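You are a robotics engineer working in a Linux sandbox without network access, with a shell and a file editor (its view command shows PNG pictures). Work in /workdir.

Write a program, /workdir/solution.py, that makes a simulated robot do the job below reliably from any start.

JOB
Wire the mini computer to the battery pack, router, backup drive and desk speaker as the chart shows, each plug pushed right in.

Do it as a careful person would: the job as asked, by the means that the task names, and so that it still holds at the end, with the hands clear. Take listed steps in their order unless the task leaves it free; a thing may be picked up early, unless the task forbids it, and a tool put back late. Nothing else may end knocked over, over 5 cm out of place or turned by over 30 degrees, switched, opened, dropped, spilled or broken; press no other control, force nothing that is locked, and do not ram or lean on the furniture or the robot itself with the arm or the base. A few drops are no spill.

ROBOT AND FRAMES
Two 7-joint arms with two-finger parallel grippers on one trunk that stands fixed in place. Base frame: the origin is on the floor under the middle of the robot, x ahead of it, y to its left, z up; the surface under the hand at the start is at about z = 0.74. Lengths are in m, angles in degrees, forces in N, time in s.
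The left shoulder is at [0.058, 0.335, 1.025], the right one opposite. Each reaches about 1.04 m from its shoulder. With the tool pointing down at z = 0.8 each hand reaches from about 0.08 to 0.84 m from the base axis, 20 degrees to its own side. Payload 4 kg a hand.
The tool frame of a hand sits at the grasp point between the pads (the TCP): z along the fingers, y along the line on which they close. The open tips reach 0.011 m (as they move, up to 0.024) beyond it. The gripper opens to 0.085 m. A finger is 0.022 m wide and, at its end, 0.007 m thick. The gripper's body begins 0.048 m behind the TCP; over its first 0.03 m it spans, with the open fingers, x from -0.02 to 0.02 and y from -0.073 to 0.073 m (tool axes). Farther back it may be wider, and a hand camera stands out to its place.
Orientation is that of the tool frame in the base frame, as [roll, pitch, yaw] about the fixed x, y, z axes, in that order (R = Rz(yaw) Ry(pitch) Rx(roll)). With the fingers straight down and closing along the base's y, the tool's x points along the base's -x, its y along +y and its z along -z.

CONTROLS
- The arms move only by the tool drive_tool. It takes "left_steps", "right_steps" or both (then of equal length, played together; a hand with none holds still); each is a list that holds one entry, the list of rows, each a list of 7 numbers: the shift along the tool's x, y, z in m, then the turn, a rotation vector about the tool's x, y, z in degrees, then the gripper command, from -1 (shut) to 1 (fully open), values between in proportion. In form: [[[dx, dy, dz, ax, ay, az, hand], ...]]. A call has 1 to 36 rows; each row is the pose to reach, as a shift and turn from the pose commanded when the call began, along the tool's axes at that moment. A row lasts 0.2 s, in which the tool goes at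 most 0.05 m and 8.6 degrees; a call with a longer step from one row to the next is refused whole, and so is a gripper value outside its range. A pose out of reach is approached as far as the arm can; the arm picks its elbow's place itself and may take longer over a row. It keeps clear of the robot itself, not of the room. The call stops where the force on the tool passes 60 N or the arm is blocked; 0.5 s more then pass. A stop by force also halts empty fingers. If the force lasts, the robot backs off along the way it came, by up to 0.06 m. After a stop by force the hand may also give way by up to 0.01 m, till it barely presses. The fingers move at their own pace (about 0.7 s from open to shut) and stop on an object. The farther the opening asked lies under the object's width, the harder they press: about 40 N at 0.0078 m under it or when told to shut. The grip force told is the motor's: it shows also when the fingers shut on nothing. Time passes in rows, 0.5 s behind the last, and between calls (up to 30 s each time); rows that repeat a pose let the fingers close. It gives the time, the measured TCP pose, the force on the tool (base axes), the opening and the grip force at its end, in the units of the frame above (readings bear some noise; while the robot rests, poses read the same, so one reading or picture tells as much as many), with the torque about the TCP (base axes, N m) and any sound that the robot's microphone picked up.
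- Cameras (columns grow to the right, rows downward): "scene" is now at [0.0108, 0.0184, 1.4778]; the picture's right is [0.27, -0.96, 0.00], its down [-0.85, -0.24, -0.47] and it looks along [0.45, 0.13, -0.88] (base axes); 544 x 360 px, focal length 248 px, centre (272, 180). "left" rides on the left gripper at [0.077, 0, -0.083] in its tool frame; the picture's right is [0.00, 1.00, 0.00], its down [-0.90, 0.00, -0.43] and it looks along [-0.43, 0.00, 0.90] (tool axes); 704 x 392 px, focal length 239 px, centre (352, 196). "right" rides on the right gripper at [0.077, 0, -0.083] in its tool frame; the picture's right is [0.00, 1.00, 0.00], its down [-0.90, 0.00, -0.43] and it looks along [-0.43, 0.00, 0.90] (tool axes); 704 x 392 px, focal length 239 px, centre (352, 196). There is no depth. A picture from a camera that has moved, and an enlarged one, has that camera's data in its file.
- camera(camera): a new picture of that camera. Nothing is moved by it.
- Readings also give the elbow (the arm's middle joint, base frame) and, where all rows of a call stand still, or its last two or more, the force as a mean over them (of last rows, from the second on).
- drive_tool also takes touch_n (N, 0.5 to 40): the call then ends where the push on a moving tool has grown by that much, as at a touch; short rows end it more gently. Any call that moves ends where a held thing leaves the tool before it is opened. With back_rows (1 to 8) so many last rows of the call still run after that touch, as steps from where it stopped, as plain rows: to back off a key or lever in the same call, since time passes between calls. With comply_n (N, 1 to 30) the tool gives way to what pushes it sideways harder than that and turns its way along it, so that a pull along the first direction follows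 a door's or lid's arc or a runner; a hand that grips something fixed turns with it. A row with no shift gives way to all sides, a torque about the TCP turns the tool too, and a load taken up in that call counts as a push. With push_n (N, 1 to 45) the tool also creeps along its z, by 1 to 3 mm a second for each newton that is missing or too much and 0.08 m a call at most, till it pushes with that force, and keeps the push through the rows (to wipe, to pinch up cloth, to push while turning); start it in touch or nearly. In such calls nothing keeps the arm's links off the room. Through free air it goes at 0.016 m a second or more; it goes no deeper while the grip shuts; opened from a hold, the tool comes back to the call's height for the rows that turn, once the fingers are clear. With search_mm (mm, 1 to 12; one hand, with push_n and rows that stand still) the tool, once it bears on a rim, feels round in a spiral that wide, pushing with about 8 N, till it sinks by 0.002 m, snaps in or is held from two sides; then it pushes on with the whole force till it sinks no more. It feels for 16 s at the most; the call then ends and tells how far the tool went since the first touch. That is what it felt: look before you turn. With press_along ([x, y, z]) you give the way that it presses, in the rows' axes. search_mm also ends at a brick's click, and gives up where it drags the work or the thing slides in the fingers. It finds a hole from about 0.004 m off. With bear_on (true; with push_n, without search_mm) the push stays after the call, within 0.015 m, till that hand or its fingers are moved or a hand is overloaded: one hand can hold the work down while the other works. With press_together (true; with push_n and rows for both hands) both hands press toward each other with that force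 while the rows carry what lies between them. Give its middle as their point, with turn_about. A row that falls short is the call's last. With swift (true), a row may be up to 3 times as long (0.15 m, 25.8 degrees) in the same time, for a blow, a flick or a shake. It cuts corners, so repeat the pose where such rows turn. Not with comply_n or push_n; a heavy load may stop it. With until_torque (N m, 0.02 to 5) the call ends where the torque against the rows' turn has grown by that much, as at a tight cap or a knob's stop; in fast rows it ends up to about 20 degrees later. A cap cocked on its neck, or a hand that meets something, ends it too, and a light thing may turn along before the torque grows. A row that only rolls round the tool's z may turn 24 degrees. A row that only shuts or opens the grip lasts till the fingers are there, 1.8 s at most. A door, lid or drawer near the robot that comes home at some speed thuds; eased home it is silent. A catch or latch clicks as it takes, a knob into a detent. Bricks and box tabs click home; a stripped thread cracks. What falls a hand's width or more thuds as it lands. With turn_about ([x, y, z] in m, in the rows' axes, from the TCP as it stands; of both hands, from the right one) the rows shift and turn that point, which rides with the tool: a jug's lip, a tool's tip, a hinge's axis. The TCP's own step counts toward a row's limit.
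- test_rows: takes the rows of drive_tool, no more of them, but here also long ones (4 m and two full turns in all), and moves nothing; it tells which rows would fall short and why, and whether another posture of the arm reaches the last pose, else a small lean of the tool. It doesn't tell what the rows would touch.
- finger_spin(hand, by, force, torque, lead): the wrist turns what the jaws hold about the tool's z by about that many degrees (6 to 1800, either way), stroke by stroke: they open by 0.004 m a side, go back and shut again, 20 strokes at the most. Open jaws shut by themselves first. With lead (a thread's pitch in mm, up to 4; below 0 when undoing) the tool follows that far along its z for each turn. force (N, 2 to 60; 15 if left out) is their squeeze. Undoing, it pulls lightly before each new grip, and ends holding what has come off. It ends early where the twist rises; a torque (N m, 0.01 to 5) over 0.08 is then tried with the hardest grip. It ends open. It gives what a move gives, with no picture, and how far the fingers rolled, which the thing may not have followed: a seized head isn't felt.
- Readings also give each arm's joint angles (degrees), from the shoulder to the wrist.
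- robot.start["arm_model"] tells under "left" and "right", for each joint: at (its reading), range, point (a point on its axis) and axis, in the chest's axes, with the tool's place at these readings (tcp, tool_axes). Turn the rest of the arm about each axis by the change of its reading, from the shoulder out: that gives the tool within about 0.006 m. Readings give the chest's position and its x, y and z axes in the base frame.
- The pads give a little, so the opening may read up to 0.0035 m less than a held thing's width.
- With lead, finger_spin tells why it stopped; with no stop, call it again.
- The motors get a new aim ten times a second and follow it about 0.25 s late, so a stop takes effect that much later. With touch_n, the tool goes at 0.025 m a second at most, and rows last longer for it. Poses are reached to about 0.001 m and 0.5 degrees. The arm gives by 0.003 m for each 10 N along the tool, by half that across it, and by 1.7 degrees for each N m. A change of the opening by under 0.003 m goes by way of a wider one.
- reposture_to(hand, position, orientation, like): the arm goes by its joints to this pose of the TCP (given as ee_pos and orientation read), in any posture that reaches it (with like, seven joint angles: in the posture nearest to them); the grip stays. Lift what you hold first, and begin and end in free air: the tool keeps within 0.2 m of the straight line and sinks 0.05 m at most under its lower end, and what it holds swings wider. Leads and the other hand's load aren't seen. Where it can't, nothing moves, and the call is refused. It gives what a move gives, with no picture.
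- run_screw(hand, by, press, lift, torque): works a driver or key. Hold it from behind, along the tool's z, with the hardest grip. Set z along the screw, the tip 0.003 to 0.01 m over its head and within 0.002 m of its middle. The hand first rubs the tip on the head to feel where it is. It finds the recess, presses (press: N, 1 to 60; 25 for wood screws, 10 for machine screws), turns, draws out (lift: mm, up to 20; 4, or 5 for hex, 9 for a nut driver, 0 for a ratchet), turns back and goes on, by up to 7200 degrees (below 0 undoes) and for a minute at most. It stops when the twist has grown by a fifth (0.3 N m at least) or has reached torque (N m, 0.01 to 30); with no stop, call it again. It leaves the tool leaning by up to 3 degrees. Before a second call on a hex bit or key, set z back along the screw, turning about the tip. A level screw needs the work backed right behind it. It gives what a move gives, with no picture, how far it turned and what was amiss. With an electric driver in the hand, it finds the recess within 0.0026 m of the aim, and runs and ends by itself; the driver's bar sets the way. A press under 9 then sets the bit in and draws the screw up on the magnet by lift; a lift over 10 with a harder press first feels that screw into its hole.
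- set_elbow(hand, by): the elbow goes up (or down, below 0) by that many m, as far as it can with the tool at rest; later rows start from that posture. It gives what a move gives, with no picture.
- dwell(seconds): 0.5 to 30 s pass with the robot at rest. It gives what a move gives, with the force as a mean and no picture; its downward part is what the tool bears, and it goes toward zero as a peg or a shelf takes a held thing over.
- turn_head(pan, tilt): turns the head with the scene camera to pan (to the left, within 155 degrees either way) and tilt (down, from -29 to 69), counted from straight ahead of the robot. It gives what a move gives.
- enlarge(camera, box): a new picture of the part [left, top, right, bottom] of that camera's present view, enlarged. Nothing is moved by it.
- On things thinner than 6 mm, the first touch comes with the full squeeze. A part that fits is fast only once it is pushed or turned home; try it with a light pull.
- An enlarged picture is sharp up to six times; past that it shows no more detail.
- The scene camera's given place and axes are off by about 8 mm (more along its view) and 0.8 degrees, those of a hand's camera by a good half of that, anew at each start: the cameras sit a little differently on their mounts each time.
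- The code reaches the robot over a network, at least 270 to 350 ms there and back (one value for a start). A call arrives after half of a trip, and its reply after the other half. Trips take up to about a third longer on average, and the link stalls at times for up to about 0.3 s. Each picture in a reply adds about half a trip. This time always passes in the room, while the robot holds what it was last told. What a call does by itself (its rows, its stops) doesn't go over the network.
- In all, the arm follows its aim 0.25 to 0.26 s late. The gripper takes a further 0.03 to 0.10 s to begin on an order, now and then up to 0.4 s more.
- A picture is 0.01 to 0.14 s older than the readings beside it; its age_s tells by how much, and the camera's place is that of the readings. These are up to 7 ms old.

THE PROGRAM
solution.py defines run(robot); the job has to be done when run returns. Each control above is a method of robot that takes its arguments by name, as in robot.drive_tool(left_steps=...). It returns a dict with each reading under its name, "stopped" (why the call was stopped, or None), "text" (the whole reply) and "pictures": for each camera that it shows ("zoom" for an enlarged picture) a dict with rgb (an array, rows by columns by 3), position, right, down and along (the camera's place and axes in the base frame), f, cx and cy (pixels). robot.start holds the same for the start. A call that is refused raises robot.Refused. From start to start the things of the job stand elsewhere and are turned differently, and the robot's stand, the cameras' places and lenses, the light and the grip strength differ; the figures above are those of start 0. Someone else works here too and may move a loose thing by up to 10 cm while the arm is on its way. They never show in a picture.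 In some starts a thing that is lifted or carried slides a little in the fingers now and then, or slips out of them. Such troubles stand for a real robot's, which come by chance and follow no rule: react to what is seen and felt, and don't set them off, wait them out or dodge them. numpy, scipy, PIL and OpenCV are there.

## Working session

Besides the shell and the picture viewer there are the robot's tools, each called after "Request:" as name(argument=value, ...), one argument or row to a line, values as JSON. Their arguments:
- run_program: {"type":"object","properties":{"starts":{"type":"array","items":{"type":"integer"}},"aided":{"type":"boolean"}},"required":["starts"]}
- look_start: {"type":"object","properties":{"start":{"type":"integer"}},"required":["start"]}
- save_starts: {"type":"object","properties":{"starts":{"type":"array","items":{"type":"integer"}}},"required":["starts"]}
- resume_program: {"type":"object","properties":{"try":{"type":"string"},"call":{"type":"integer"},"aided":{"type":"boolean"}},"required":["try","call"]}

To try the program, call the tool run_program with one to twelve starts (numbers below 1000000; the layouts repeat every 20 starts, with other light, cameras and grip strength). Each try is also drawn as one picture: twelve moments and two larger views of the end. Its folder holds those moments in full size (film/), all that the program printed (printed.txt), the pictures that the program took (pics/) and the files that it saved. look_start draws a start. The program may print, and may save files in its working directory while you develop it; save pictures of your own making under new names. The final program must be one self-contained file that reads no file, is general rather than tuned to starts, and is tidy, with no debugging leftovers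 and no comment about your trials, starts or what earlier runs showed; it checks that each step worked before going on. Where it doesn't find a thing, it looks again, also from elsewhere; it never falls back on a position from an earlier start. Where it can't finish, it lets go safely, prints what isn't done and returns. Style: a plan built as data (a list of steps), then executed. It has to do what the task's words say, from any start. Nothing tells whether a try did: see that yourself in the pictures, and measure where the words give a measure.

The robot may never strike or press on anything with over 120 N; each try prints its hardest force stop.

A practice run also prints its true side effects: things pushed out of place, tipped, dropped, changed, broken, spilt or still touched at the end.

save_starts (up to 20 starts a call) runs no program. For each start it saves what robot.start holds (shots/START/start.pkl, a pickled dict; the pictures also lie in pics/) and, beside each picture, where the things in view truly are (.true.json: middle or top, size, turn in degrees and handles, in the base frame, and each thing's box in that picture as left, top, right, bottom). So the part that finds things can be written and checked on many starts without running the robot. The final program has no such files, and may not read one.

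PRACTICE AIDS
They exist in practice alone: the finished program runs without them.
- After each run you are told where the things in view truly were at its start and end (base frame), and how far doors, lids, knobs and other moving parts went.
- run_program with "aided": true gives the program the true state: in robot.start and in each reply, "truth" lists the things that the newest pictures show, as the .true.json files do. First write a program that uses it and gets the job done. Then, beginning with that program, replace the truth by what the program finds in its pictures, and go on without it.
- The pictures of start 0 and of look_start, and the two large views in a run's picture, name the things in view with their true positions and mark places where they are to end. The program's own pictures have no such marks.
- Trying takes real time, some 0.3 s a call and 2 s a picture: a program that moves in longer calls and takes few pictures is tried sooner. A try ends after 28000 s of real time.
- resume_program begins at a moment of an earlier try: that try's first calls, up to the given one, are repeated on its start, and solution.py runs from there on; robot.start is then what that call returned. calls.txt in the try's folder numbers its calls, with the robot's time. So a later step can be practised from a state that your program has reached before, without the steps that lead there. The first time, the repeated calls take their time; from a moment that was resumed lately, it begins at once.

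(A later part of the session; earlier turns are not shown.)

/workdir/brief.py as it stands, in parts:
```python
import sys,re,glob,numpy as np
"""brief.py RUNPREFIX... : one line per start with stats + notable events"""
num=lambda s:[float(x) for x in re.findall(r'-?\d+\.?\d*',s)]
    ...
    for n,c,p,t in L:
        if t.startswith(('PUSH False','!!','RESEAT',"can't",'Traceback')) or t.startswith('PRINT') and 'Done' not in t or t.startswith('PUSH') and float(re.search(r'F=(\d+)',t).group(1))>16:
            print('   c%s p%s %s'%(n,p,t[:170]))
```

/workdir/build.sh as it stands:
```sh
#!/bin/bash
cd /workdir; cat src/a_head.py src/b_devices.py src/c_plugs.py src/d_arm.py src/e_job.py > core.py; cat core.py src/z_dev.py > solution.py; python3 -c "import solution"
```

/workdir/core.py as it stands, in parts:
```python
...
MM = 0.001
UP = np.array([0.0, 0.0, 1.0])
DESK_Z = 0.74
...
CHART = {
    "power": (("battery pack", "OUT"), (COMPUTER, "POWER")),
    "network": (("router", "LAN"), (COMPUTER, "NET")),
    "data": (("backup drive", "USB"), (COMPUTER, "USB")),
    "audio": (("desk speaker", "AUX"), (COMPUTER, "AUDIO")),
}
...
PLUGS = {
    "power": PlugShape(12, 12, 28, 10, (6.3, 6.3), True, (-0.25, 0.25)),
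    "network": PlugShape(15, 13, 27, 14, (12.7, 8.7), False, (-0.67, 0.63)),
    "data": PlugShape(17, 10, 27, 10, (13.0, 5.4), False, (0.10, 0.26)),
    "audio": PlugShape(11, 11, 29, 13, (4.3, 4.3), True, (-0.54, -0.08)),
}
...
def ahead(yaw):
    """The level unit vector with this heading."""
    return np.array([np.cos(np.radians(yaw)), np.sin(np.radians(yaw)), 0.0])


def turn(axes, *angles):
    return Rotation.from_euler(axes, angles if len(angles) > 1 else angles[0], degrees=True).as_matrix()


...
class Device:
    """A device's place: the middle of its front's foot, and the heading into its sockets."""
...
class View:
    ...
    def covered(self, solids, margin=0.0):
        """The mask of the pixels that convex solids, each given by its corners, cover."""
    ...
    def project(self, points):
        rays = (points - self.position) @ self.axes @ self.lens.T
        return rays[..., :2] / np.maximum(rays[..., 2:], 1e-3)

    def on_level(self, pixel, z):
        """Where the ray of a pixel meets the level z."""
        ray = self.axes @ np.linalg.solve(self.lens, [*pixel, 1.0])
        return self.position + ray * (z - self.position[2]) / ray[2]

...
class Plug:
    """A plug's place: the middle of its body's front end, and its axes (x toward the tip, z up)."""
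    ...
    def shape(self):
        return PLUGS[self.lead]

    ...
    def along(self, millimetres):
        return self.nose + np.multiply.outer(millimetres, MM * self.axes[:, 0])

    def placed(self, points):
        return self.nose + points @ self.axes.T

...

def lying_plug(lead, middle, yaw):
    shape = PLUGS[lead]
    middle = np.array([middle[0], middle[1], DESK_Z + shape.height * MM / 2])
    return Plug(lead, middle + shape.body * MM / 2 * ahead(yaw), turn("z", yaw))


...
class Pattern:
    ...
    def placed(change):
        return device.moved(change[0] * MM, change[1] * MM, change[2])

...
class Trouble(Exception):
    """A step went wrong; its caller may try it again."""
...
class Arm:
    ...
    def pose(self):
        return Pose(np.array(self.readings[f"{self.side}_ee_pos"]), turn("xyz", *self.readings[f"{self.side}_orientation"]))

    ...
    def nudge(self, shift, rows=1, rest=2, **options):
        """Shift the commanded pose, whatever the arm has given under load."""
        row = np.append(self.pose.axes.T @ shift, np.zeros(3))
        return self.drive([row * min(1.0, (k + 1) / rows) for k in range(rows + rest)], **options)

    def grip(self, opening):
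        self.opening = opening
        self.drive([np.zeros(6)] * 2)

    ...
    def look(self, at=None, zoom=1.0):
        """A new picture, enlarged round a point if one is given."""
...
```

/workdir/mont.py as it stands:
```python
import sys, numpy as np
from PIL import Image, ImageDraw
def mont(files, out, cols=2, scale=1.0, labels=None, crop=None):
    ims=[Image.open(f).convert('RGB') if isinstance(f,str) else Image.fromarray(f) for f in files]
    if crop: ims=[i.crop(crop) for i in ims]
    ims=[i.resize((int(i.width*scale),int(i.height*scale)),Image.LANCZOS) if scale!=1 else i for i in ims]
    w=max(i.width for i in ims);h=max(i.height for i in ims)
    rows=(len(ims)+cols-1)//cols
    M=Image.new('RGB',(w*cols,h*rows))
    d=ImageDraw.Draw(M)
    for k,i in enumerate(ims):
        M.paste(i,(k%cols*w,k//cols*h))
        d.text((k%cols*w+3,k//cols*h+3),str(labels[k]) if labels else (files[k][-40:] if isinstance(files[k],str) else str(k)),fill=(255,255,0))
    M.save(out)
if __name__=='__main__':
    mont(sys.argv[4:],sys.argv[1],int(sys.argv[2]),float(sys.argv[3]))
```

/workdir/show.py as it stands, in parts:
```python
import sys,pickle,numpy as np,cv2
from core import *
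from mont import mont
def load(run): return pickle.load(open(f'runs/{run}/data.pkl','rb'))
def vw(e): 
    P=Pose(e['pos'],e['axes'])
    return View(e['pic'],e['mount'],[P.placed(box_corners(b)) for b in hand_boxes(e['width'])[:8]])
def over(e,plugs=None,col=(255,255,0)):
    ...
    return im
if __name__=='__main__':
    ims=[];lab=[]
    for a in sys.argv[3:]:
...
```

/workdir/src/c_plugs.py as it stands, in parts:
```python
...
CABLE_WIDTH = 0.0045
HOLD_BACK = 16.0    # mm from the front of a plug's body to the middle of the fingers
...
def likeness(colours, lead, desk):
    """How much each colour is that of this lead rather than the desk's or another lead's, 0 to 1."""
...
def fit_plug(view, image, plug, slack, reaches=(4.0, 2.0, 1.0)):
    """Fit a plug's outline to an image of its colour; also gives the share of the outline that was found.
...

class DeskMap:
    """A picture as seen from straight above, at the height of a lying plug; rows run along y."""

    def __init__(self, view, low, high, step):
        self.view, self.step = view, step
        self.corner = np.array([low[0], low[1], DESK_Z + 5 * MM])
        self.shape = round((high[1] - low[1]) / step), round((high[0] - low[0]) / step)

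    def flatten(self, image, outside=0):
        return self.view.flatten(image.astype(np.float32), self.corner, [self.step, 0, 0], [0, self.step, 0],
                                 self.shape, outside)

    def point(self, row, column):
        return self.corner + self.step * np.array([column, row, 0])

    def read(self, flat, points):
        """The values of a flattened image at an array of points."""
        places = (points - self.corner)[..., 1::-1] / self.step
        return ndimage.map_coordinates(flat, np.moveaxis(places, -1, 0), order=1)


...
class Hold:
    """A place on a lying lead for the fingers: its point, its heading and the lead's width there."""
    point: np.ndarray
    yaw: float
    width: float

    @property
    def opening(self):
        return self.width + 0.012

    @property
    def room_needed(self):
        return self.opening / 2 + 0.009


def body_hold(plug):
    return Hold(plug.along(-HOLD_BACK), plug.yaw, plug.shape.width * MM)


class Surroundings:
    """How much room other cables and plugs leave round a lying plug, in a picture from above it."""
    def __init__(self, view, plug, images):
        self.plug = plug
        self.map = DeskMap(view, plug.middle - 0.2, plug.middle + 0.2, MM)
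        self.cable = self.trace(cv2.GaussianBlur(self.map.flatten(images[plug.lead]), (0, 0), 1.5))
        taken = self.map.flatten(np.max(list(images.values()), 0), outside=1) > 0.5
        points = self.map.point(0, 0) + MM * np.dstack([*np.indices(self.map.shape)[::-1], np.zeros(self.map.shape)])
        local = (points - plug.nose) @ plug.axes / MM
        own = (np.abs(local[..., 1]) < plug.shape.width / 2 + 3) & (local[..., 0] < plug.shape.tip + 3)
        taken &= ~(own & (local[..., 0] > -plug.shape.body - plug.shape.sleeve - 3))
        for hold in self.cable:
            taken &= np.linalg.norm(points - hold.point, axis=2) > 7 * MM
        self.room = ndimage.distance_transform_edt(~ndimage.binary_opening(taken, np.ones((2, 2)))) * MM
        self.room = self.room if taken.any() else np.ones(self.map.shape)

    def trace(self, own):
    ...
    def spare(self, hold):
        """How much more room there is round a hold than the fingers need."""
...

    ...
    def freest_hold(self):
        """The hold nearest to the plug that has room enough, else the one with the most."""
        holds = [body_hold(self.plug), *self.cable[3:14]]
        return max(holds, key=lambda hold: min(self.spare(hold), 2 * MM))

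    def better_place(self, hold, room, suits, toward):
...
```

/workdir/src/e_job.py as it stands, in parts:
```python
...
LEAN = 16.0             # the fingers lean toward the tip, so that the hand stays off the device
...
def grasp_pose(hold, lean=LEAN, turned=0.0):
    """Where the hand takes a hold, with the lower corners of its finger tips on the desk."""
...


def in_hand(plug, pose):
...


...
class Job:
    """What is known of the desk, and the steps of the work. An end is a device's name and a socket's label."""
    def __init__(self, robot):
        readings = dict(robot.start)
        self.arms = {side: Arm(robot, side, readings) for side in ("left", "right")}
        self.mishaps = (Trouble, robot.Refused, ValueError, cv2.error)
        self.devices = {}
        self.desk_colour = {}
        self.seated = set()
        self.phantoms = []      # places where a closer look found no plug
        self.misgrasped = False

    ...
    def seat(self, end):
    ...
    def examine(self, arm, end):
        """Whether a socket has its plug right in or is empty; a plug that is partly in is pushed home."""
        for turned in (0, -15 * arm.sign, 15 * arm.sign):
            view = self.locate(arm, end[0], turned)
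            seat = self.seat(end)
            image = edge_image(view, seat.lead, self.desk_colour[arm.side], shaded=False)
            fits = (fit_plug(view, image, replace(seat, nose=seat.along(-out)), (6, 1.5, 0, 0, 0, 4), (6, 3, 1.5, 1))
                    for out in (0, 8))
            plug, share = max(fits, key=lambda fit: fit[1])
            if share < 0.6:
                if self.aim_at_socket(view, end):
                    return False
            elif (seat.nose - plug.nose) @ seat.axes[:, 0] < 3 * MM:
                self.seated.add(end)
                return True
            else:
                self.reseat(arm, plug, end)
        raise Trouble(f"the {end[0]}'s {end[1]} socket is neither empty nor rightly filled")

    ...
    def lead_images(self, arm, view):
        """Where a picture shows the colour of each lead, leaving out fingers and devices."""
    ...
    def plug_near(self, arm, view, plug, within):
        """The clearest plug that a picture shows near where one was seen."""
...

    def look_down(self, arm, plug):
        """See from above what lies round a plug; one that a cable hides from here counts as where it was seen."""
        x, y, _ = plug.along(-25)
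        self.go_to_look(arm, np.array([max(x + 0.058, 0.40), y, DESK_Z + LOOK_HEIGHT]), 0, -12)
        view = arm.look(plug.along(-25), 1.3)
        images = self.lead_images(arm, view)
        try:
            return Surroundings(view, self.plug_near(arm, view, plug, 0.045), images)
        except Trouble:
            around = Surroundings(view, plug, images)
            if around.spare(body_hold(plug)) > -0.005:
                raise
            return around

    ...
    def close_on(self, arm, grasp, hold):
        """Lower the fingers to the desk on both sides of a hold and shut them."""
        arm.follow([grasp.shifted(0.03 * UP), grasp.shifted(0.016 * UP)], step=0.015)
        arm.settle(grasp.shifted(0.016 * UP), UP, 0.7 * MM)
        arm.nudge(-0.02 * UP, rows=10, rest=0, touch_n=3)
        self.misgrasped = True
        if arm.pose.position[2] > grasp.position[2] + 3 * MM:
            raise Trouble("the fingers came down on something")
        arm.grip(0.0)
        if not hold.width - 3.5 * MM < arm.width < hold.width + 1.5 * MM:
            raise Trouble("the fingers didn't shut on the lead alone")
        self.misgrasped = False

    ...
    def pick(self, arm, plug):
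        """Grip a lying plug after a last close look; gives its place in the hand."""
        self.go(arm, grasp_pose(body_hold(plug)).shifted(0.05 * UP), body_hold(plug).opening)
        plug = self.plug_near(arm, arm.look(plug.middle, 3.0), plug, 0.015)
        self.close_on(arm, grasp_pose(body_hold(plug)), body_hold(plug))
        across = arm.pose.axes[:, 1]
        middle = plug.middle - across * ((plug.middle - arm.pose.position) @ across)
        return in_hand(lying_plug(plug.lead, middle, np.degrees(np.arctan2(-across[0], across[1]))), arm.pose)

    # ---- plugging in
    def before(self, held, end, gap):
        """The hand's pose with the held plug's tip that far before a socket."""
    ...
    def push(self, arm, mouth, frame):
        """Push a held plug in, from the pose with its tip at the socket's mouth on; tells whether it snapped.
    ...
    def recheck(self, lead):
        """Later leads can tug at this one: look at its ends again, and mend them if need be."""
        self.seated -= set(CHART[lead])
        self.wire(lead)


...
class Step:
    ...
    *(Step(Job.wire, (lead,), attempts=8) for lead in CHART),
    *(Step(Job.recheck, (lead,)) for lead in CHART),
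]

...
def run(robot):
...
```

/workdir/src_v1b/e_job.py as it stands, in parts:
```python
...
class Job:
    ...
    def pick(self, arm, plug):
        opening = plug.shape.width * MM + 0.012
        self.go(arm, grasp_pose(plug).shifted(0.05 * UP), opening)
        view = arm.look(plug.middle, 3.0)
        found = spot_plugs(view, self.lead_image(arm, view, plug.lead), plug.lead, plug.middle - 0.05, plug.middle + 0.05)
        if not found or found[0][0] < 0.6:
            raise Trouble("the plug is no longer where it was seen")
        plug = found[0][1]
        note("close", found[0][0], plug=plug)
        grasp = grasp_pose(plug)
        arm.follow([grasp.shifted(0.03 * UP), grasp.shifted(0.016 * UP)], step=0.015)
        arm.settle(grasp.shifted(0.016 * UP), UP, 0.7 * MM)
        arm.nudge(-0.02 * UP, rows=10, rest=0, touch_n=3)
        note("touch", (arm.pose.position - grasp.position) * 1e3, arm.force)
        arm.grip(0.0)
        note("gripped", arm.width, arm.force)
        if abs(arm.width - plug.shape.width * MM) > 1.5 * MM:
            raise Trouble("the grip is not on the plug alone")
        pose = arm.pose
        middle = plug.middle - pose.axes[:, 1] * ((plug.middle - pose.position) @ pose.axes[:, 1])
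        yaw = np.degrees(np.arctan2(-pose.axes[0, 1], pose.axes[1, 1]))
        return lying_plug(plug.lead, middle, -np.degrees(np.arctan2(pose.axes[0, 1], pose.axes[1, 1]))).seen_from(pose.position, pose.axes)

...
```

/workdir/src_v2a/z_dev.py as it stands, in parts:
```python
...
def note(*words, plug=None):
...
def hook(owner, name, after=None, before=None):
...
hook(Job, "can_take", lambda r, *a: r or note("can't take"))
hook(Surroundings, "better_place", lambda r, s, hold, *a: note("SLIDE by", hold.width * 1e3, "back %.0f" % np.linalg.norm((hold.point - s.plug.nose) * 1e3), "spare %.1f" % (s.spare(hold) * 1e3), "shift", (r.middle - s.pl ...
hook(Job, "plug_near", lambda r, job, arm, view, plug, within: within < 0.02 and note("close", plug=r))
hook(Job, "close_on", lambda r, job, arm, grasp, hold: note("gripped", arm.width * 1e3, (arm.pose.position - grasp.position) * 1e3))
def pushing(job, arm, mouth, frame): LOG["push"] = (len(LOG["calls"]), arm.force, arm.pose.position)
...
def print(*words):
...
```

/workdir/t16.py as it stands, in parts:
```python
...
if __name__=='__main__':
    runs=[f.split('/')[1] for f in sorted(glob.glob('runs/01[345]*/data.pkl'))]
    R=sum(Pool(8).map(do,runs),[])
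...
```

```bash
cd /workdir && cat > t17.py <<'EOF'
from show import *
import glob
from multiprocessing import Pool
def do(run):
    out=[]
    for k,e in enumerate(load(run)):
        if e['caller']=='look_down' and e['plugs']:
            v=vw(e); devs={n:Device(n,*d) for n,d in e['devices'].items()}
            shown=~v.covered([*v.fingers,*(d.corners for d in devs.values())],3*MM)
            ims={l:likeness(v.colours,l,e['desk'])*shown for l in PLUGS}
            p=Plug(*e['plugs'][0]); S=Surroundings(v,p,ims)
            pts=S.map.point(0,0)+MM*np.dstack([*np.indices(S.map.shape)[::-1],np.zeros(S.map.shape)])
            local=(pts-p.nose)@p.axes/MM
            tip=(np.abs(local[...,1])<p.shape.width/2+3)&(local[...,0]<p.shape.tip+3)&(local[...,0]>-3)
            oth=S.map.flatten(np.max([im for l,im in ims.items() if l!=p.lead],0))>0.5
            oth=ndimage.binary_opening(oth&~tip,np.ones((3,3)))
            room=np.minimum(S.room,ndimage.distance_transform_edt(~oth)*MM if oth.any() else 1)
            holds=[body_hold(p),*S.cable[3:14]]
            old=np.array([S.spare(h) for h in holds]); S.room=room; new=np.array([S.spare(h) for h in holds])
            if ((old>-0.0015)&(new<-0.0015)).any():
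                im=np.clip(S.map.flatten(v.rgb)*1.4,0,255).astype(np.uint8); im[oth]=(255,255,0)
                out.append((np.ascontiguousarray(im.transpose(1,0,2)[::-1,::-1][130:330,130:270]),'%s p%d %d'%(run.replace('start',''),k,((old>-0.0015)&(new<-0.0015)).sum())))
            else: out.append(None)
    return out
if __name__=='__main__':
    runs=[f.split('/')[1] for f in sorted(glob.glob('runs/01[345]*/data.pkl'))]
    R=sum(Pool(8).map(do,runs),[]); print(len(R)); R=[r for r in R if r]; print(len(R))
    R=R[:30]
    mont([r[0] for r in R],'v/s.png',10,1.0,[r[1] for r in R])
EOF
time python3 t17.py
```

```text
277
5
real	2m5.263s
user	3m12.361s
sys	0m12.025s
```

View /workdir/v/s.png

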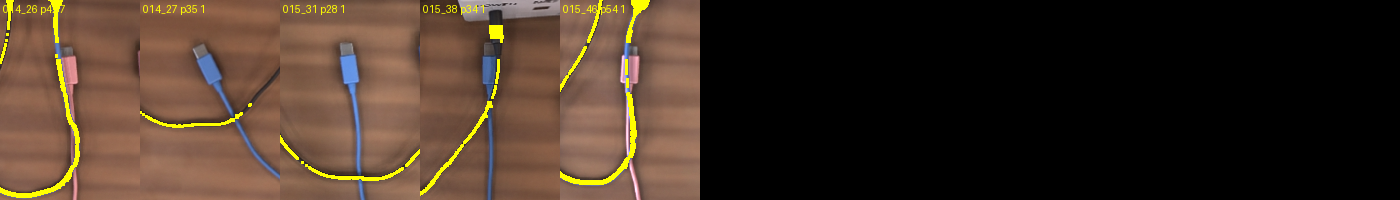

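```bash
cd /workdir && python3 - <<'EOF'
def sub(p, pairs):
    s=open(p).read()
    for a,b in pairs:
        assert s.count(a)==1,(p,a,s.count(a))
        s=s.replace(a,b)
    open(p,'w').write(s)
sub('src/a_head.py',[('''def lying_plug(lead, middle, yaw):
    shape = PLUGS[lead]
    middle = np.array([middle[0], middle[1], DESK_Z + shape.height * MM / 2])
    return Plug(lead, middle + shape.body * MM / 2 * ahead(yaw), turn("z", yaw))
''','''def lying_plug(lead, middle, yaw, pitch=0.0):
    """A plug that rests on the desk, on its body or, if it is tilted far enough, on its tip."""
    shape, axes = PLUGS[lead], turn("yz", -pitch, yaw)
    underside = np.array([[shape.body + 2 * shape.tip, 0, 1 - shape.hole[1]],
                          [shape.body, 0, -shape.height], [-shape.body, 0, -shape.height]]) * MM / 2
    middle = np.array([middle[0], middle[1], DESK_Z - (underside @ axes[2]).min()])
    return Plug(lead, middle + shape.body * MM / 2 * axes[:, 0], axes)
''')])
sub('src/c_plugs.py',[('''class DeskMap:''','''def fit_tilt(view, image, level):
    """A lying plug with the tilt that a bent cable may give it; a slight one is taken for none."""
    plug = level
    for _ in range(3):
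        fit, share = fit_plug(view, image, plug, (3, 3, 0, 0, 8, 5), (2.5, 1.0))
        z = lying_plug(fit.lead, fit.middle, fit.yaw, fit.pitch).middle[2]
        plug = lying_plug(fit.lead, view.on_level(view.project(fit.middle), z), fit.yaw, fit.pitch)
    return plug if abs(plug.pitch) > 4.5 and share > 0.7 else level


class DeskMap:'''),
('''    """A place on a lying lead for the fingers: its point, its heading and the lead's width there."""
    point: np.ndarray
    yaw: float
    width: float
''','''    """A place on a lying lead for the fingers: its point and heading, the lead's width, the tips' height."""
    point: np.ndarray
    yaw: float
    width: float
    height: float = 0.0
'''),
('''    return Hold(plug.along(-HOLD_BACK), plug.yaw, plug.shape.width * MM)''',
'''    return Hold(plug.placed(np.array([-HOLD_BACK, 0, -plug.shape.height / 2]) * MM), plug.yaw, plug.shape.width * MM)'''),
('''        own = (np.abs(local[..., 1]) < plug.shape.width / 2 + 3) & (local[..., 0] < plug.shape.tip + 3)
        taken &= ~(own & (local[..., 0] > -plug.shape.body - plug.shape.sleeve - 3))
        for hold in self.cable:
            taken &= np.linalg.norm(points - hold.point, axis=2) > 7 * MM
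        self.room = ndimage.distance_transform_edt(~ndimage.binary_opening(taken, np.ones((2, 2)))) * MM
        self.room = self.room if taken.any() else np.ones(self.map.shape)
''','''        lane = (np.abs(local[..., 1]) < plug.shape.width / 2 + 3) & (local[..., 0] < plug.shape.tip + 3)
        tip, own = lane & (local[..., 0] > -3), lane & (local[..., 0] > -plug.shape.body - plug.shape.sleeve - 3)
        for hold in self.cable:
            own |= np.linalg.norm(points - hold.point, axis=2) < 7 * MM
        foreign = self.map.flatten(np.max([images[lead] for lead in PLUGS if lead != plug.lead], 0)) > 0.5
        taken = (ndimage.binary_opening(taken & ~own, np.ones((2, 2)))
                 | ndimage.binary_opening(foreign & ~tip, np.ones((3, 3))))
        self.room = ndimage.distance_transform_edt(~taken) * MM if taken.any() else np.ones(self.map.shape)
'''),
('''        """The hold nearest to the plug that has room enough, else the one with the most."""
        holds = [body_hold(self.plug), *self.cable[3:14]]
        return max(holds, key=lambda hold: min(self.spare(hold), 2 * MM))
''','''        """The hold nearest to the plug that has room; else the top of its body, where no cable gets pinched."""
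        body = body_hold(self.plug)
        hold = max([body, *self.cable[3:14]], key=lambda hold: min(self.spare(hold), 2 * MM))
        return hold if self.spare(hold) > -MM else replace(body, height=CABLE_WIDTH)
''')])
sub('src/e_job.py',[('''        self.seated = set()
''','''        self.seated = set()
        self.untouched = set()  # ends that were seen seated since a lead was last gripped
'''),
('''                self.seated.add(end)
''','''                self.seated.add(end)
                self.untouched.add(end)
'''),
('''        """Lower the fingers to the desk on both sides of a hold and shut them."""''','''        """Feel for the desk on both sides of a hold and shut the fingers at its height."""'''),
('''        if arm.pose.position[2] > grasp.position[2] + 3 * MM:
            raise Trouble("the fingers came down on something")
        arm.grip(0.0)
''','''        self.untouched.clear()
        rise = grasp.position[2] + hold.height - arm.pose.position[2]
        if rise < -3 * MM:
            raise Trouble("the fingers came down on something")
        if hold.height:
            arm.nudge(rise * UP)
        arm.grip(0.0)
'''),
('''        plug = self.plug_near(arm, arm.look(plug.middle, 3.0), plug, 0.015)
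        self.close_on(arm, grasp_pose(body_hold(plug)), body_hold(plug))
''','''        view = arm.look(plug.middle, 3.0)
        plug = fit_tilt(view, self.lead_images(arm, view)[plug.lead], self.plug_near(arm, view, plug, 0.015))
        self.close_on(arm, grasp_pose(body_hold(plug), np.clip(LEAN + plug.pitch, 0, 25)), body_hold(plug))
'''),
('''        return in_hand(lying_plug(plug.lead, middle, np.degrees(np.arctan2(-across[0], across[1]))), arm.pose)
''','''        yaw = np.degrees(np.arctan2(-across[0], across[1]))
        return in_hand(lying_plug(plug.lead, middle, yaw, plug.pitch), arm.pose)
'''),
('''        arm.grip(0.0)
        if self.push(arm, self.before(held, end, 0.0), seat.axes):''','''        arm.grip(0.0)
        self.untouched.clear()
        if self.push(arm, self.before(held, end, 0.0), seat.axes):'''),
('''        """Later leads can tug at this one: look at its ends again, and mend them if need be."""
        self.seated -= set(CHART[lead])
''','''        """Work on other leads can tug at this one: look at its ends again after it, and mend them if need be."""
        self.seated -= set(CHART[lead]) - self.untouched
'''),
('''    *(Step(Job.recheck, (lead,)) for lead in CHART),
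''','''    *(Step(Job.recheck, (lead,), attempts=4) for _ in range(3) for lead in CHART),
''')])
s=open('src/z_dev.py').read()
s=s.replace('''hook(Job, "close_on",''','''hook(G, "fit_tilt", lambda r, v, i, level: r is not level and note("TILTED", plug=r))
hook(Job, "close_on",''').replace('''note("SLIDE by", hold.width * 1e3,''','''note("SLIDE by", hold.width * 1e3, "HIGH" if hold.height else "",''')
open('src/z_dev.py','w').write(s)
s=open('brief.py').read().replace("'RESEAT',","'RESEAT','TILTED','TEST',").replace("or t.startswith('PRINT')","or 'HIGH' in t or t.startswith('PRINT')")
open('brief.py','w').write(s)
EOF
./build.sh; awk 'length>120' core.py | cut -c1-140; python3 -m pyflakes core.py 2>&1 | head
```

```text
        face = self.point(np.array([-0.5, 0.5, -0.5, 0.5]) * front.width * MM, np.array([0, 0, 1, 1]) * front.height * MM)
    return places[best] + step * np.clip((after - before) / np.maximum(2 * (2 * fall - before - after), 1e-6), -1, 1), fall > 0.45
        return Pose(np.array(self.readings[f"{self.side}_ee_pos"]), turn("xyz", *self.readings[f"{self.side}_orientation"]))
                and all(plug.tip[0] < device.x and device.distance(plug.tip) > 0.05 for device in self.devices.values()))
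python3.13: No module named pyflakes
```

Request:
run_program(
  starts=[46,26,66,86],
  aided=true,
)

```text
start 46: the program ran to its end; ended at 8843 s after 1667 calls; force stops 0; side effects: none; picture: runs/016_start46/film.png
truly, at the start (base frame, m): power lead middle [0.285, 0.135, 0.742]; power plug middle [0.402, 0.191, 0.746], turned -82.0 degrees; power plug middle [0.412, 0.113, 0.746], turned -82.0 degrees; network lead middle [0.37, 0.051, 0.743]; network plug middle [0.504, 0.08, 0.746], turned -103.0 degrees; network plug middle [0.486, 0.002, 0.746], turned -103.0 degrees; data lead middle [0.377, -0.091, 0.742]; data plug middle [0.497, -0.04, 0.745], turned -85.0 degrees; data plug middle [0.504, -0.12, 0.745], turned -85.0 degrees; audio lead middle [0.295, -0.343, 0.742]; audio plug middle [0.408, -0.275, 0.745], turned -77.0 degrees; audio plug middle [0.427, -0.353, 0.745], turned -77.0 degrees; router middle [0.625, 0.123, 0.805], turned -79.0 degrees; backup drive middle [0.62, -0.272, 0.81], turned -96.0 degrees; battery pack middle [0.627, 0.274, 0.797], turned -96.0 degrees; desk speaker middle [0.633, -0.392, 0.815], turned -95.0 degrees
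truly, at the end (base frame, m): power lead middle [0.448, 0.103, 0.759]; power plug middle [0.55, 0.257, 0.78], turned -96.0 degrees; power plug middle [0.522, -0.044, 0.781], turned -70.0 degrees; network lead middle [0.515, -0.151, 0.779]; network plug middle [0.544, 0.013, 0.779], turned -41.0 degrees; network plug middle [0.533, -0.09, 0.781], turned -52.0 degrees; data lead middle [0.446, -0.197, 0.756]; data plug middle [0.546, -0.263, 0.78], turned -100.0 degrees; data plug middle [0.546, -0.12, 0.779], turned -71.0 degrees; audio lead middle [0.295, -0.343, 0.742]; audio plug middle [0.408, -0.275, 0.745], turned -77.0 degrees; audio plug middle [0.427, -0.353, 0.745], turned -77.0 degrees; desk calendar middle [0.587, -0.645, 0.85], turned -90.0 degrees; note pack middle [0.442, -0.6, 0.785], turned -90.0 degrees; basket divider middle [0.527, -0.645, 0.788], turned 0.0 degrees; tab pack middle [0.442, -0.7, 0.785], turned -90.0 degrees
uter is not to be seen
recheck power - the computer is not to be seen
recheck network - the computer is not to be seen
recheck network - the computer is not to be seen
recheck network - the computer is not to be seen
recheck network - the computer is not to be seen
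recheck data - the computer is not to be seen
recheck data - the computer is not to be seen
recheck data - the computer is not to be seen
recheck data - the computer is not to be seen
recheck audio - the computer is not to be seen
recheck audio - the computer is not to be seen
recheck audio - the computer is not to be seen
recheck audio - the computer is not to be seen
recheck power - the computer is not to be seen
recheck power - the computer is not to be seen
recheck power - the computer is not to be seen
recheck power - the computer is not to be seen
recheck network - the computer is not to be seen
recheck network - the computer is not to be seen
recheck network - the computer is not to be seen
recheck network - the computer is not to be seen
recheck data - the computer is not to be seen
recheck data - the computer is not to be seen
recheck data - the computer is not to be seen
recheck data - the computer is not to be seen
recheck audio - the computer is not to be seen
recheck audio - the computer is not to be seen
recheck audio - the computer is not to be seen
recheck audio - the computer is not to be seen
recheck power - the computer is not to be seen
recheck power - the computer is not to be seen
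recheck power - the computer is not to be seen
recheck power - the computer is not to be seen
recheck network - the computer is not to be seen
recheck network - the computer is not to be seen
recheck network - the computer is not to be seen
recheck network - the computer is not to be seen
recheck data - the computer is not to be seen
recheck data - the computer is not to be seen
recheck data - the computer is not to be seen
recheck data - the computer is not to be seen
recheck audio - the computer is not to be seen
recheck audio - the computer is not to be seen
recheck audio - the computer is not to be seen
recheck audio - the computer is not to be seen
Not done: the power plug is not in the mini computer's POWER socket; the network plug is not in the router's LAN socket; the network plug is not in the mini computer's NET socket; the data plug is not in the mini computer's USB socket; the audio plug is not in the desk speaker's AUX socket; the audio plug is not in the mini computer's AUDIO socket

start 26: the program ran to its end; ended at 989 s after 500 calls; force stops 0; side effects: none; picture: runs/016_start26/film.png
truly, at the start (base frame, m): power lead middle [0.285, 0.135, 0.742]; power plug middle [0.402, 0.191, 0.746], turned -82.0 degrees; power plug middle [0.413, 0.112, 0.746], turned -82.0 degrees; network lead middle [0.37, 0.051, 0.743]; network plug middle [0.504, 0.08, 0.746], turned -103.0 degrees; network plug middle [0.486, 0.002, 0.746], turned -103.0 degrees; data lead middle [0.377, -0.091, 0.742]; data plug middle [0.497, -0.04, 0.745], turned -85.0 degrees; data plug middle [0.504, -0.12, 0.745], turned -85.0 degrees; audio lead middle [0.295, -0.343, 0.742]; audio plug middle [0.408, -0.275, 0.745], turned -77.0 degrees;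 audio plug middle [0.427, -0.353, 0.745], turned -77.0 degrees; router middle [0.625, 0.122, 0.805], turned -79.0 degrees; backup drive middle [0.62, -0.273, 0.81], turned -96.0 degrees; battery pack middle [0.627, 0.274, 0.797], turned -96.0 degrees; wiring chart middle [0.78, -0.072, 1.033], turned -91.0 degrees
truly, at the end (base frame, m): power lead middle [0.453, 0.131, 0.759]; power plug middle [0.549, 0.257, 0.78], turned -96.0 degrees; power plug middle [0.573, 0.01, 0.78], turned -90.0 degrees; network lead middle [0.455, -0.006, 0.758]; network plug middle [0.572, 0.082, 0.78], turned -77.0 degrees; network plug middle [0.573, -0.03, 0.78], turned -90.0 degrees; data lead middle [0.47, -0.163, 0.76]; data plug middle [0.546, -0.265, 0.78], turned -96.0 degrees; data plug middle [0.571, -0.072, 0.78], turned -82.0 degrees; audio lead middle [0.461, -0.245, 0.76]; audio plug middle [0.574, -0.11, 0.78], turned -90.0 degrees; audio plug middle [0.561, -0.386, 0.78], turned -95.0 degrees; desk calendar middle [0.587, -0.645, 0.85], turned -90.0 degrees; note pack middle [0.442, -0.6, 0.785], turned -90.0 degrees; basket divider middle [0.527, -0.645, 0.788], turned 0.0 degrees; tab pack middle [0.442, -0.7, 0.785], turned -90.0 degrees
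wire data - the fingers didn't shut on the lead alone
wire data - no hand can get at the data plug
wire data - no hand can get at the data plug
wire data - no hand can get at the data plug
wire data - no hand can get at the data plug
wire data - no hand can get at the data plug
wire data - no hand can get at the data plug
wire data - no hand can get at the data plug
Done: all four leads are plugged in at both ends.

start 66: the program ran to its end; ended at 702 s after 377 calls; force stops 0; side effects: none; picture: runs/016_start66/film.png
truly, at the start (base frame, m): power lead middle [0.285, 0.135, 0.742]; power plug middle [0.402, 0.191, 0.746], turned -82.0 degrees; power plug middle [0.412, 0.113, 0.746], turned -82.0 degrees; network lead middle [0.37, 0.051, 0.743]; network plug middle [0.504, 0.08, 0.746], turned -103.0 degrees; network plug middle [0.486, 0.002, 0.746], turned -103.0 degrees; data lead middle [0.377, -0.091, 0.742]; data plug middle [0.497, -0.04, 0.745], turned -85.0 degrees; data plug middle [0.504, -0.12, 0.745], turned -85.0 degrees; audio lead middle [0.295, -0.343, 0.742]; audio plug middle [0.408, -0.275, 0.745], turned -77.0 degrees; audio plug middle [0.427, -0.353, 0.745], turned -77.0 degrees; backup drive middle [0.62, -0.272, 0.81], turned -96.0 degrees; desk speaker middle [0.633, -0.392, 0.815], turned -95.0 degrees; router middle [0.625, 0.123, 0.805], turned -79.0 degrees; wiring chart middle [0.78, -0.072, 1.033], turned -91.0 degrees
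truly, at the end (base frame, m): power lead middle [0.453, 0.133, 0.76]; power plug middle [0.55, 0.257, 0.78], turned -96.0 degrees; power plug middle [0.572, 0.01, 0.78], turned -91.0 degrees; network lead middle [0.455, -0.003, 0.758]; network plug middle [0.572, 0.083, 0.78], turned -77.0 degrees; network plug middle [0.574, -0.03, 0.78], turned -90.0 degrees; data lead middle [0.443, -0.156, 0.759]; data plug middle [0.571, -0.07, 0.78], turned -89.0 degrees; data plug middle [0.546, -0.264, 0.78], turned -96.0 degrees; audio lead middle [0.461, -0.243, 0.763]; audio plug middle [0.575, -0.11, 0.78], turned -90.0 degrees; audio plug middle [0.561, -0.386, 0.78], turned -95.0 degrees; desk calendar middle [0.587, -0.645, 0.85], turned -90.0 degrees; note pack middle [0.442, -0.6, 0.785], turned -90.0 degrees; basket divider middle [0.527, -0.645, 0.788], turned 0.0 degrees; tab pack middle [0.442, -0.7, 0.785], turned -90.0 degrees
Done: all four leads are plugged in at both ends.

start 86: the program ran to its end; ended at 750 s after 393 calls; force stops 0; side effects: none; picture: runs/016_start86/film.png
truly, at the start (base frame, m): power lead middle [0.285, 0.135, 0.742]; power plug middle [0.402, 0.191, 0.746], turned -82.0 degrees; power plug middle [0.412, 0.113, 0.746], turned -82.0 degrees; network lead middle [0.37, 0.051, 0.743]; network plug middle [0.504, 0.08, 0.746], turned -103.0 degrees; network plug middle [0.486, 0.002, 0.746], turned -103.0 degrees; data lead middle [0.377, -0.091, 0.742]; data plug middle [0.497, -0.04, 0.745], turned -85.0 degrees; data plug middle [0.504, -0.12, 0.745], turned -85.0 degrees; audio lead middle [0.295, -0.343, 0.742]; audio plug middle [0.408, -0.275, 0.745], turned -77.0 degrees; audio plug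 middle [0.427, -0.353, 0.745], turned -77.0 degrees; backup drive middle [0.62, -0.272, 0.81], turned -96.0 degrees; router middle [0.625, 0.123, 0.805], turned -79.0 degrees; desk speaker middle [0.633, -0.392, 0.815], turned -95.0 degrees; battery pack middle [0.627, 0.274, 0.797], turned -96.0 degrees
truly, at the end (base frame, m): power lead middle [0.452, 0.134, 0.759]; power plug middle [0.549, 0.258, 0.78], turned -96.0 degrees; power plug middle [0.572, 0.011, 0.78], turned -91.0 degrees; network lead middle [0.453, 0.001, 0.757]; network plug middle [0.571, 0.081, 0.78], turned -77.0 degrees; network plug middle [0.574, -0.03, 0.78], turned -89.0 degrees; data lead middle [0.443, -0.156, 0.759]; data plug middle [0.571, -0.07, 0.78], turned -89.0 degrees; data plug middle [0.545, -0.264, 0.78], turned -97.0 degrees; audio lead middle [0.46, -0.243, 0.764]; audio plug middle [0.575, -0.11, 0.78], turned -90.0 degrees; audio plug middle [0.56, -0.386, 0.78], turned -95.0 degrees; desk calendar middle [0.587, -0.645, 0.85], turned -90.0 degrees; note pack middle [0.442, -0.6, 0.785], turned -90.0 degrees; basket divider middle [0.527, -0.645, 0.788], turned 0.0 degrees; tab pack middle [0.442, -0.7, 0.785], turned -90.0 degrees
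wire data - the fingers came down on something
Done: all four leads are plugged in at both ends.
```

```bash
cd /workdir && python3 brief.py 016 | cut -c1-200 | uniq -f2 | head -50
```

```text
== 016_start26 989s 500 calls cal ['20 0.0544', '17 0.0388'] loc>=0.76 inhand sh>=0.67 dx<=1.0 dp<=2.3 seat sh>=0.98 dx -2.0..1.4 ey -0.3 slides 14
   true last8: along -2.5..0.8 side<=2.0 yaw<=8 tilt<=1 Done: 
   c188 p42 SLIDE by 17 HIGH back 17 spare -16.3 shift [  0. -30.   0.] to spare 12.2
   c203 p43 SLIDE by 17 HIGH back 17 spare -6.8 shift [-20. -20.   0.] to spare 0.1
   c262 p51 SLIDE by 17 HIGH back 17 spare -11.7 shift [ 30. -40.   0.] to spare 16.1
   c284 p52 PRINT wire data - the fingers didn't shut on the lead alone
   c296 p55 can't take
   c296 p55 PRINT wire data - no hand can get at the data plug
   c305 p58 can't take
   c305 p58 PRINT wire data - no hand can get at the data plug
   c314 p61 can't take
   c314 p61 PRINT wire data - no hand can get at the data plug
   c323 p64 can't take
   c323 p64 PRINT wire data - no hand can get at the data plug
   c332 p67 can't take
   c332 p67 PRINT wire data - no hand can get at the data plug
   c341 p70 can't take
   c341 p70 PRINT wire data - no hand can get at the data plug
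   c350 p73 can't take
   c350 p73 PRINT wire data - no hand can get at the data plug
== 016_start46 8843s 1667 calls cal ['20 0.125', '20 0.0859'] loc>=0.06 inhand sh>=0.84 dx<=1.6 dp<=2.9 seat sh>=0.97 dx -1.0..1.4 ey -2.1 slides 8
   true last8: along -1.5..-0.8 side<=1.2 yaw<=4 tilt<=3 Not do
   c179 p42 SLIDE by 17 HIGH back 17 spare -15.8 shift [  0. -30.   0.] to spare 13.1
   c193 p43 SLIDE by 17 HIGH back 17 spare -5.9 shift [-20. -20.   0.] to spare 1.8
   c251 p51 SLIDE by 17 HIGH back 17 spare -11.7 shift [ 30. -40.   0.] to spare 14.3
   c258 p51 PRINT wire data - the fingers didn't shut on the lead alone
   c358 p68 PRINT wire audio - the computer is not to be seen
   c558 p132 PRINT recheck power - the computer is not to be seen
   c650 p160 PRINT recheck network - the computer is not to be seen
   c742 p188 PRINT recheck data - the computer is not to be seen
   c836 p217 PRINT recheck audio - the computer is not to be seen
   c934 p248 PRINT recheck power - the computer is not to be seen
   c1026 p276 PRINT recheck network - the computer is not to be seen
   c1118 p304 PRINT recheck data - the computer is not to be seen
   c1212 p333 PRINT recheck audio - the computer is not to be seen
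   c1310 p364 PRINT recheck power - the computer is not to be seen
   c1402 p392 PRINT recheck network - the computer is not to be seen
   c1494 p420 PRINT recheck data - the computer is not to be seen
   c1588 p449 PRINT recheck audio - the computer is not to be seen
   c1667 p473 PRINT Not done: the power plug is not in the mini computer's POWER socket; the network plug is not in the router's LAN socket; the network plug is not in the mini compute
== 016_start66 702s 377 calls cal ['20 0.0283', '19 0.0519'] loc>=0.74 inhand sh>=0.64 dx<=1.4 dp<=1.5 seat sh>=0.97 dx -1.2..1.1 ey -0.2 slides 4
   true last8: along -2.5..1.0 side<=1.0 yaw<=2 tilt<=1 Done: 
   c186 p42 SLIDE by 17 HIGH back 17 spare -16.1 shift [  0. -30.   0.] to spare 12.2
   c200 p43 SLIDE by 17 HIGH back 17 spare -4.6 shift [   0. -110.    0.] to spare 28.5
== 016_start86 750s 393 calls cal ['20 0.0606', '20 0.148'] loc>=0.75 inhand sh>=0.63 dx<=2.2 dp<=2.6 seat sh>=1.00 dx -1.6..0.7 ey -1.1 slides 5
   true last8: along -2.5..1.0 side<=1.3 yaw<=3 tilt<=1 Done: 
   c183 p42 SLIDE by 17 HIGH back 17 spare -18.5 shift [ 10. -30.   0.] to spare 12.6
   c197 p43 SLIDE by 17 HIGH back 17 spare -10.5 shift [-30.  60.   0.] to spare 19.1
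   c211 p44 SLIDE by 17 HIGH back 17 spare -14.9 shift [-70. -70.   0.] to spare 24.3
   c230 p46 PRINT wire data - the fingers came down on something
```

View /workdir/runs/016_start46/film.png

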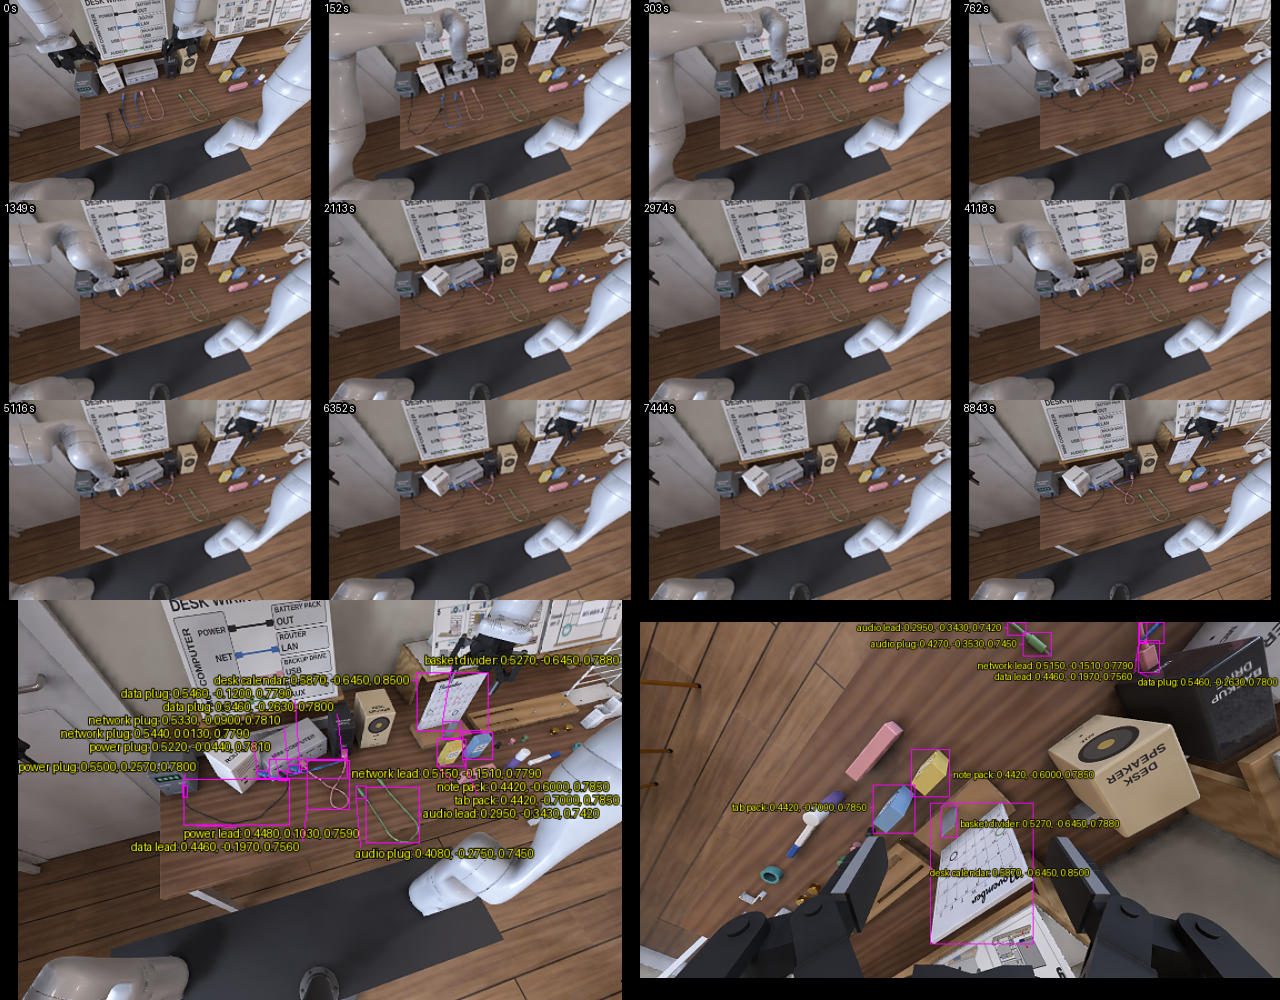

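```bash
cd /workdir && awk -F'[][ ]' '$2>=175 && $2<=345' runs/016_start46/log.txt | grep -v "seatfit\|spotted\|aim \|TRUEGAP" | cut -c1-190; python3 down.py 016_start46:42,43,44,45,51 2>&1 | tail -1;  cp v/s.png v/s1.png; python3 - <<'EOF'
from show import *
D=load('016_start46')
print([(k,e['caller']) for k,e in enumerate(D) if 41<k<66])
EOF
```

```text
[175 368s p40] located mini computer 0.764 (586.4 -68.1 -0.1)
[175 368s p40] EXAMINE mini computer USB False
[179 377s p42] down spare -15.8 at [498.3 -39.9 745. ] yaw 3.2 pitch 0.0 TRUE-est [-1.3 -0.   0. ] yaw 1.8 tilt 90
[179 377s p42] SLIDE by 17 HIGH back 17 spare -15.8 shift [  0. -30.   0.] to spare 13.1
[186 390s p42] gripped 17.2 [ 1.4 -0.6  4.3]
[193 400s p43] down spare -5.9 at [495.9 -67.1 745. ] yaw 0.1 pitch 0.0 TRUE-est [ 0.1 -1.9  0. ] yaw -0.1 tilt 90
[193 400s p43] SLIDE by 17 HIGH back 17 spare -5.9 shift [-20. -20.   0.] to spare 1.8
[201 415s p43] gripped 17 [-0.2 -0.7  4.6]
[208 425s p44] down spare -0.5 at [ 503.4 -118.1  745. ] yaw 4.9 pitch 0.0 TRUE-est [ 0.4 -2.   0. ] yaw 0.1 tilt 90
[208 425s p44] SLIDE by 4.5  back 55 spare 9.6 shift [  0. -40.   0.] to spare 39.4
[214 436s p44] gripped 2.9 [ 1.4 -0.7  0.2]
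[221 448s p45] down spare 38.0 at [ 501.8 -156.9  745. ] yaw 2.4 pitch 0.0 TRUE-est [ 0.2 -2.1  0. ] yaw 0.6 tilt 90
[223 452s p46] close at [ 502.3 -156.8  745. ] yaw 2.0 pitch 0.0 TRUE-est [-0.4 -2.2  0. ] yaw 1.0 tilt 90
[226 459s p46] gripped 16.9 [0.2 0.3 0.1]
[229 464s p47] inhand share 0.86 dx -0.7 dpitch 2.9 at [543.1 -64.2 780.1] yaw -0.4 pitch 2.9 TRUE-est [-0.1 -2.8 -0.1] yaw 0.4 tilt 93
[240 482s p47] PUSH True n=6 F=11 [-3.2  0.7 -0.2] [-0.5 -0.   0.4]0 [ 1.1  0.1 -0.4]3 [ 2.6  0.2 -0.6]6 [ 3.6  0.3 -0.4]8 [ 5.   0.5 -0.1]11 [8.9 0.7 0. ]10
[245 489s p48] located backup drive 0.927 (560.0 -264.4 -6.2)
[245 489s p48] EXAMINE backup drive USB False
[247 493s p49] located mini computer 0.745 (586.3 -68.2 -0.1)
[247 493s p49] EXAMINE mini computer USB True at [572.8 -68.1 780. ] yaw -0.1 pitch -0.0 TRUE-est [-0.8 -1.9 -1. ] yaw 0.1 tilt 93
[251 501s p51] down spare -11.7 at [481.7 -82.7 745. ] yaw -18.5 pitch 0.0 TRUE-est [ 1.  -2.1  0. ] yaw -0.5 tilt 90
[251 501s p51] SLIDE by 17 HIGH back 17 spare -11.7 shift [ 30. -40.   0.] to spare 14.3
[258 513s p51] PRINT wire data - the fingers didn't shut on the lead alone
[266 528s p52] located backup drive 0.929 (560.0 -264.6 -6.2)
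[266 528s p52] EXAMINE backup drive USB False
[270 535s p54] down spare -18.1 at [513.  -42.1 745. ] yaw 2.0 pitch 0.0 TRUE-est [-1.9  0.1  0. ] yaw -7.0 tilt 90
[270 535s p54] SLIDE by 4.5  back 96 spare 2.9 shift [-30.  40.   0.] to spare 11.0
[276 547s p54] gripped 3.3 [ 0.3  0.  -0. ]
[283 559s p55] down spare -12.6 at [501.8  14.7 745. ] yaw 7.0 pitch 0.0 TRUE-est [-0.  -1.7  0. ] yaw 1.0 tilt 90
[283 559s p55] SLIDE by 4.5  back 55 spare 14.3 shift [-70. -20.   0.] to spare 19.8
[289 570s p55] gripped 2.9 [ 0.4 -0.2  0.2]
[296 582s p56] down spare -11.8 at [434.2  27.4 745. ] yaw 39.9 pitch 0.0 TRUE-est [-0.3 -1.6  0. ] yaw 1.1 tilt 90
[296 582s p56] SLIDE by 4.5  back 55 spare 1.2 shift [  4.3 -35.8   0. ] to spare 19.6
[303 596s p56] gripped 2.8 [ 0.3  0.7 -0. ]
[310 607s p57] down spare 14.0 at [436.4  -3.7 745. ] yaw 35.1 pitch 0.0 TRUE-est [-0.3 -1.4  0. ] yaw -0.1 tilt 90
[312 611s p58] close at [436.4  -3.2 745. ] yaw 34.9 pitch 0.0 TRUE-est [-0.6 -1.9  0. ] yaw 0.1 tilt 90
[315 619s p58] gripped 17.5 [0.1 0.6 0. ]
[318 625s p59] inhand share 0.84 dx 1.4 dpitch 1.1 at [ 516.  -258.7  781. ] yaw -6.7 pitch 1.1 TRUE-est [-0.8 -2.4  0. ] yaw 0.7 tilt 90
[330 645s p59] PUSH True n=7 F=11 [-3.6 -1.8 -0.3] [-1.2 -1.4  0.5]-0 [ 1.4 -0.5  0. ]1 [ 2.6 -0.4  0. ]2 [ 3.6 -0.3  0. ]6 [ 5.5 -0.1  0.1]9 [ 8.1 -0.2  0.2]9 [10.6 -0.1  0.1]11
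[335 652s p60] located backup drive 0.918 (560.0 -264.5 -6.2)
[335 652s p60] EXAMINE backup drive USB True at [ 546.6 -263.1  780. ] yaw -6.2 pitch -0.0 TRUE-est [-0.6  0.   0. ] yaw -3.8 tilt 90
[337 656s p61] located desk speaker 0.929 (572.8 -385.3 -4.6)
[337 656s p61] EXAMINE desk speaker AUX False
[339 660s p62] located mini computer 0.103 (565.9 -67.5 2.9)
[(42, 'look_down'), (43, 'look_down'), (44, 'look_down'), (45, 'look_down'), (46, 'pick'), (47, 'line_up'), (48, 'locate'), (49, 'locate'), (50, 'choose'), (51, 'look_down'), (52, 'locate'), (53, 'choose'), (54, 'look_down'), (55, 'look_down'), (56, 'look_down'), (57, 'look_down'), (58, 'pick'), (59, 'line_up'), (60, 'locate'), (61, 'locate'), (62, 'locate'), (63, 'survey'), (64, 'survey'), (65, 'survey')]
```

```bash
cd /workdir && python3 down.py 016_start46:42,43,44,45,51,54,55,56,57 ;  cp v/s.png v/s1.png; python3 show.py 2 1 016_start46:50,53,63,64
```

```text
(no output)
```

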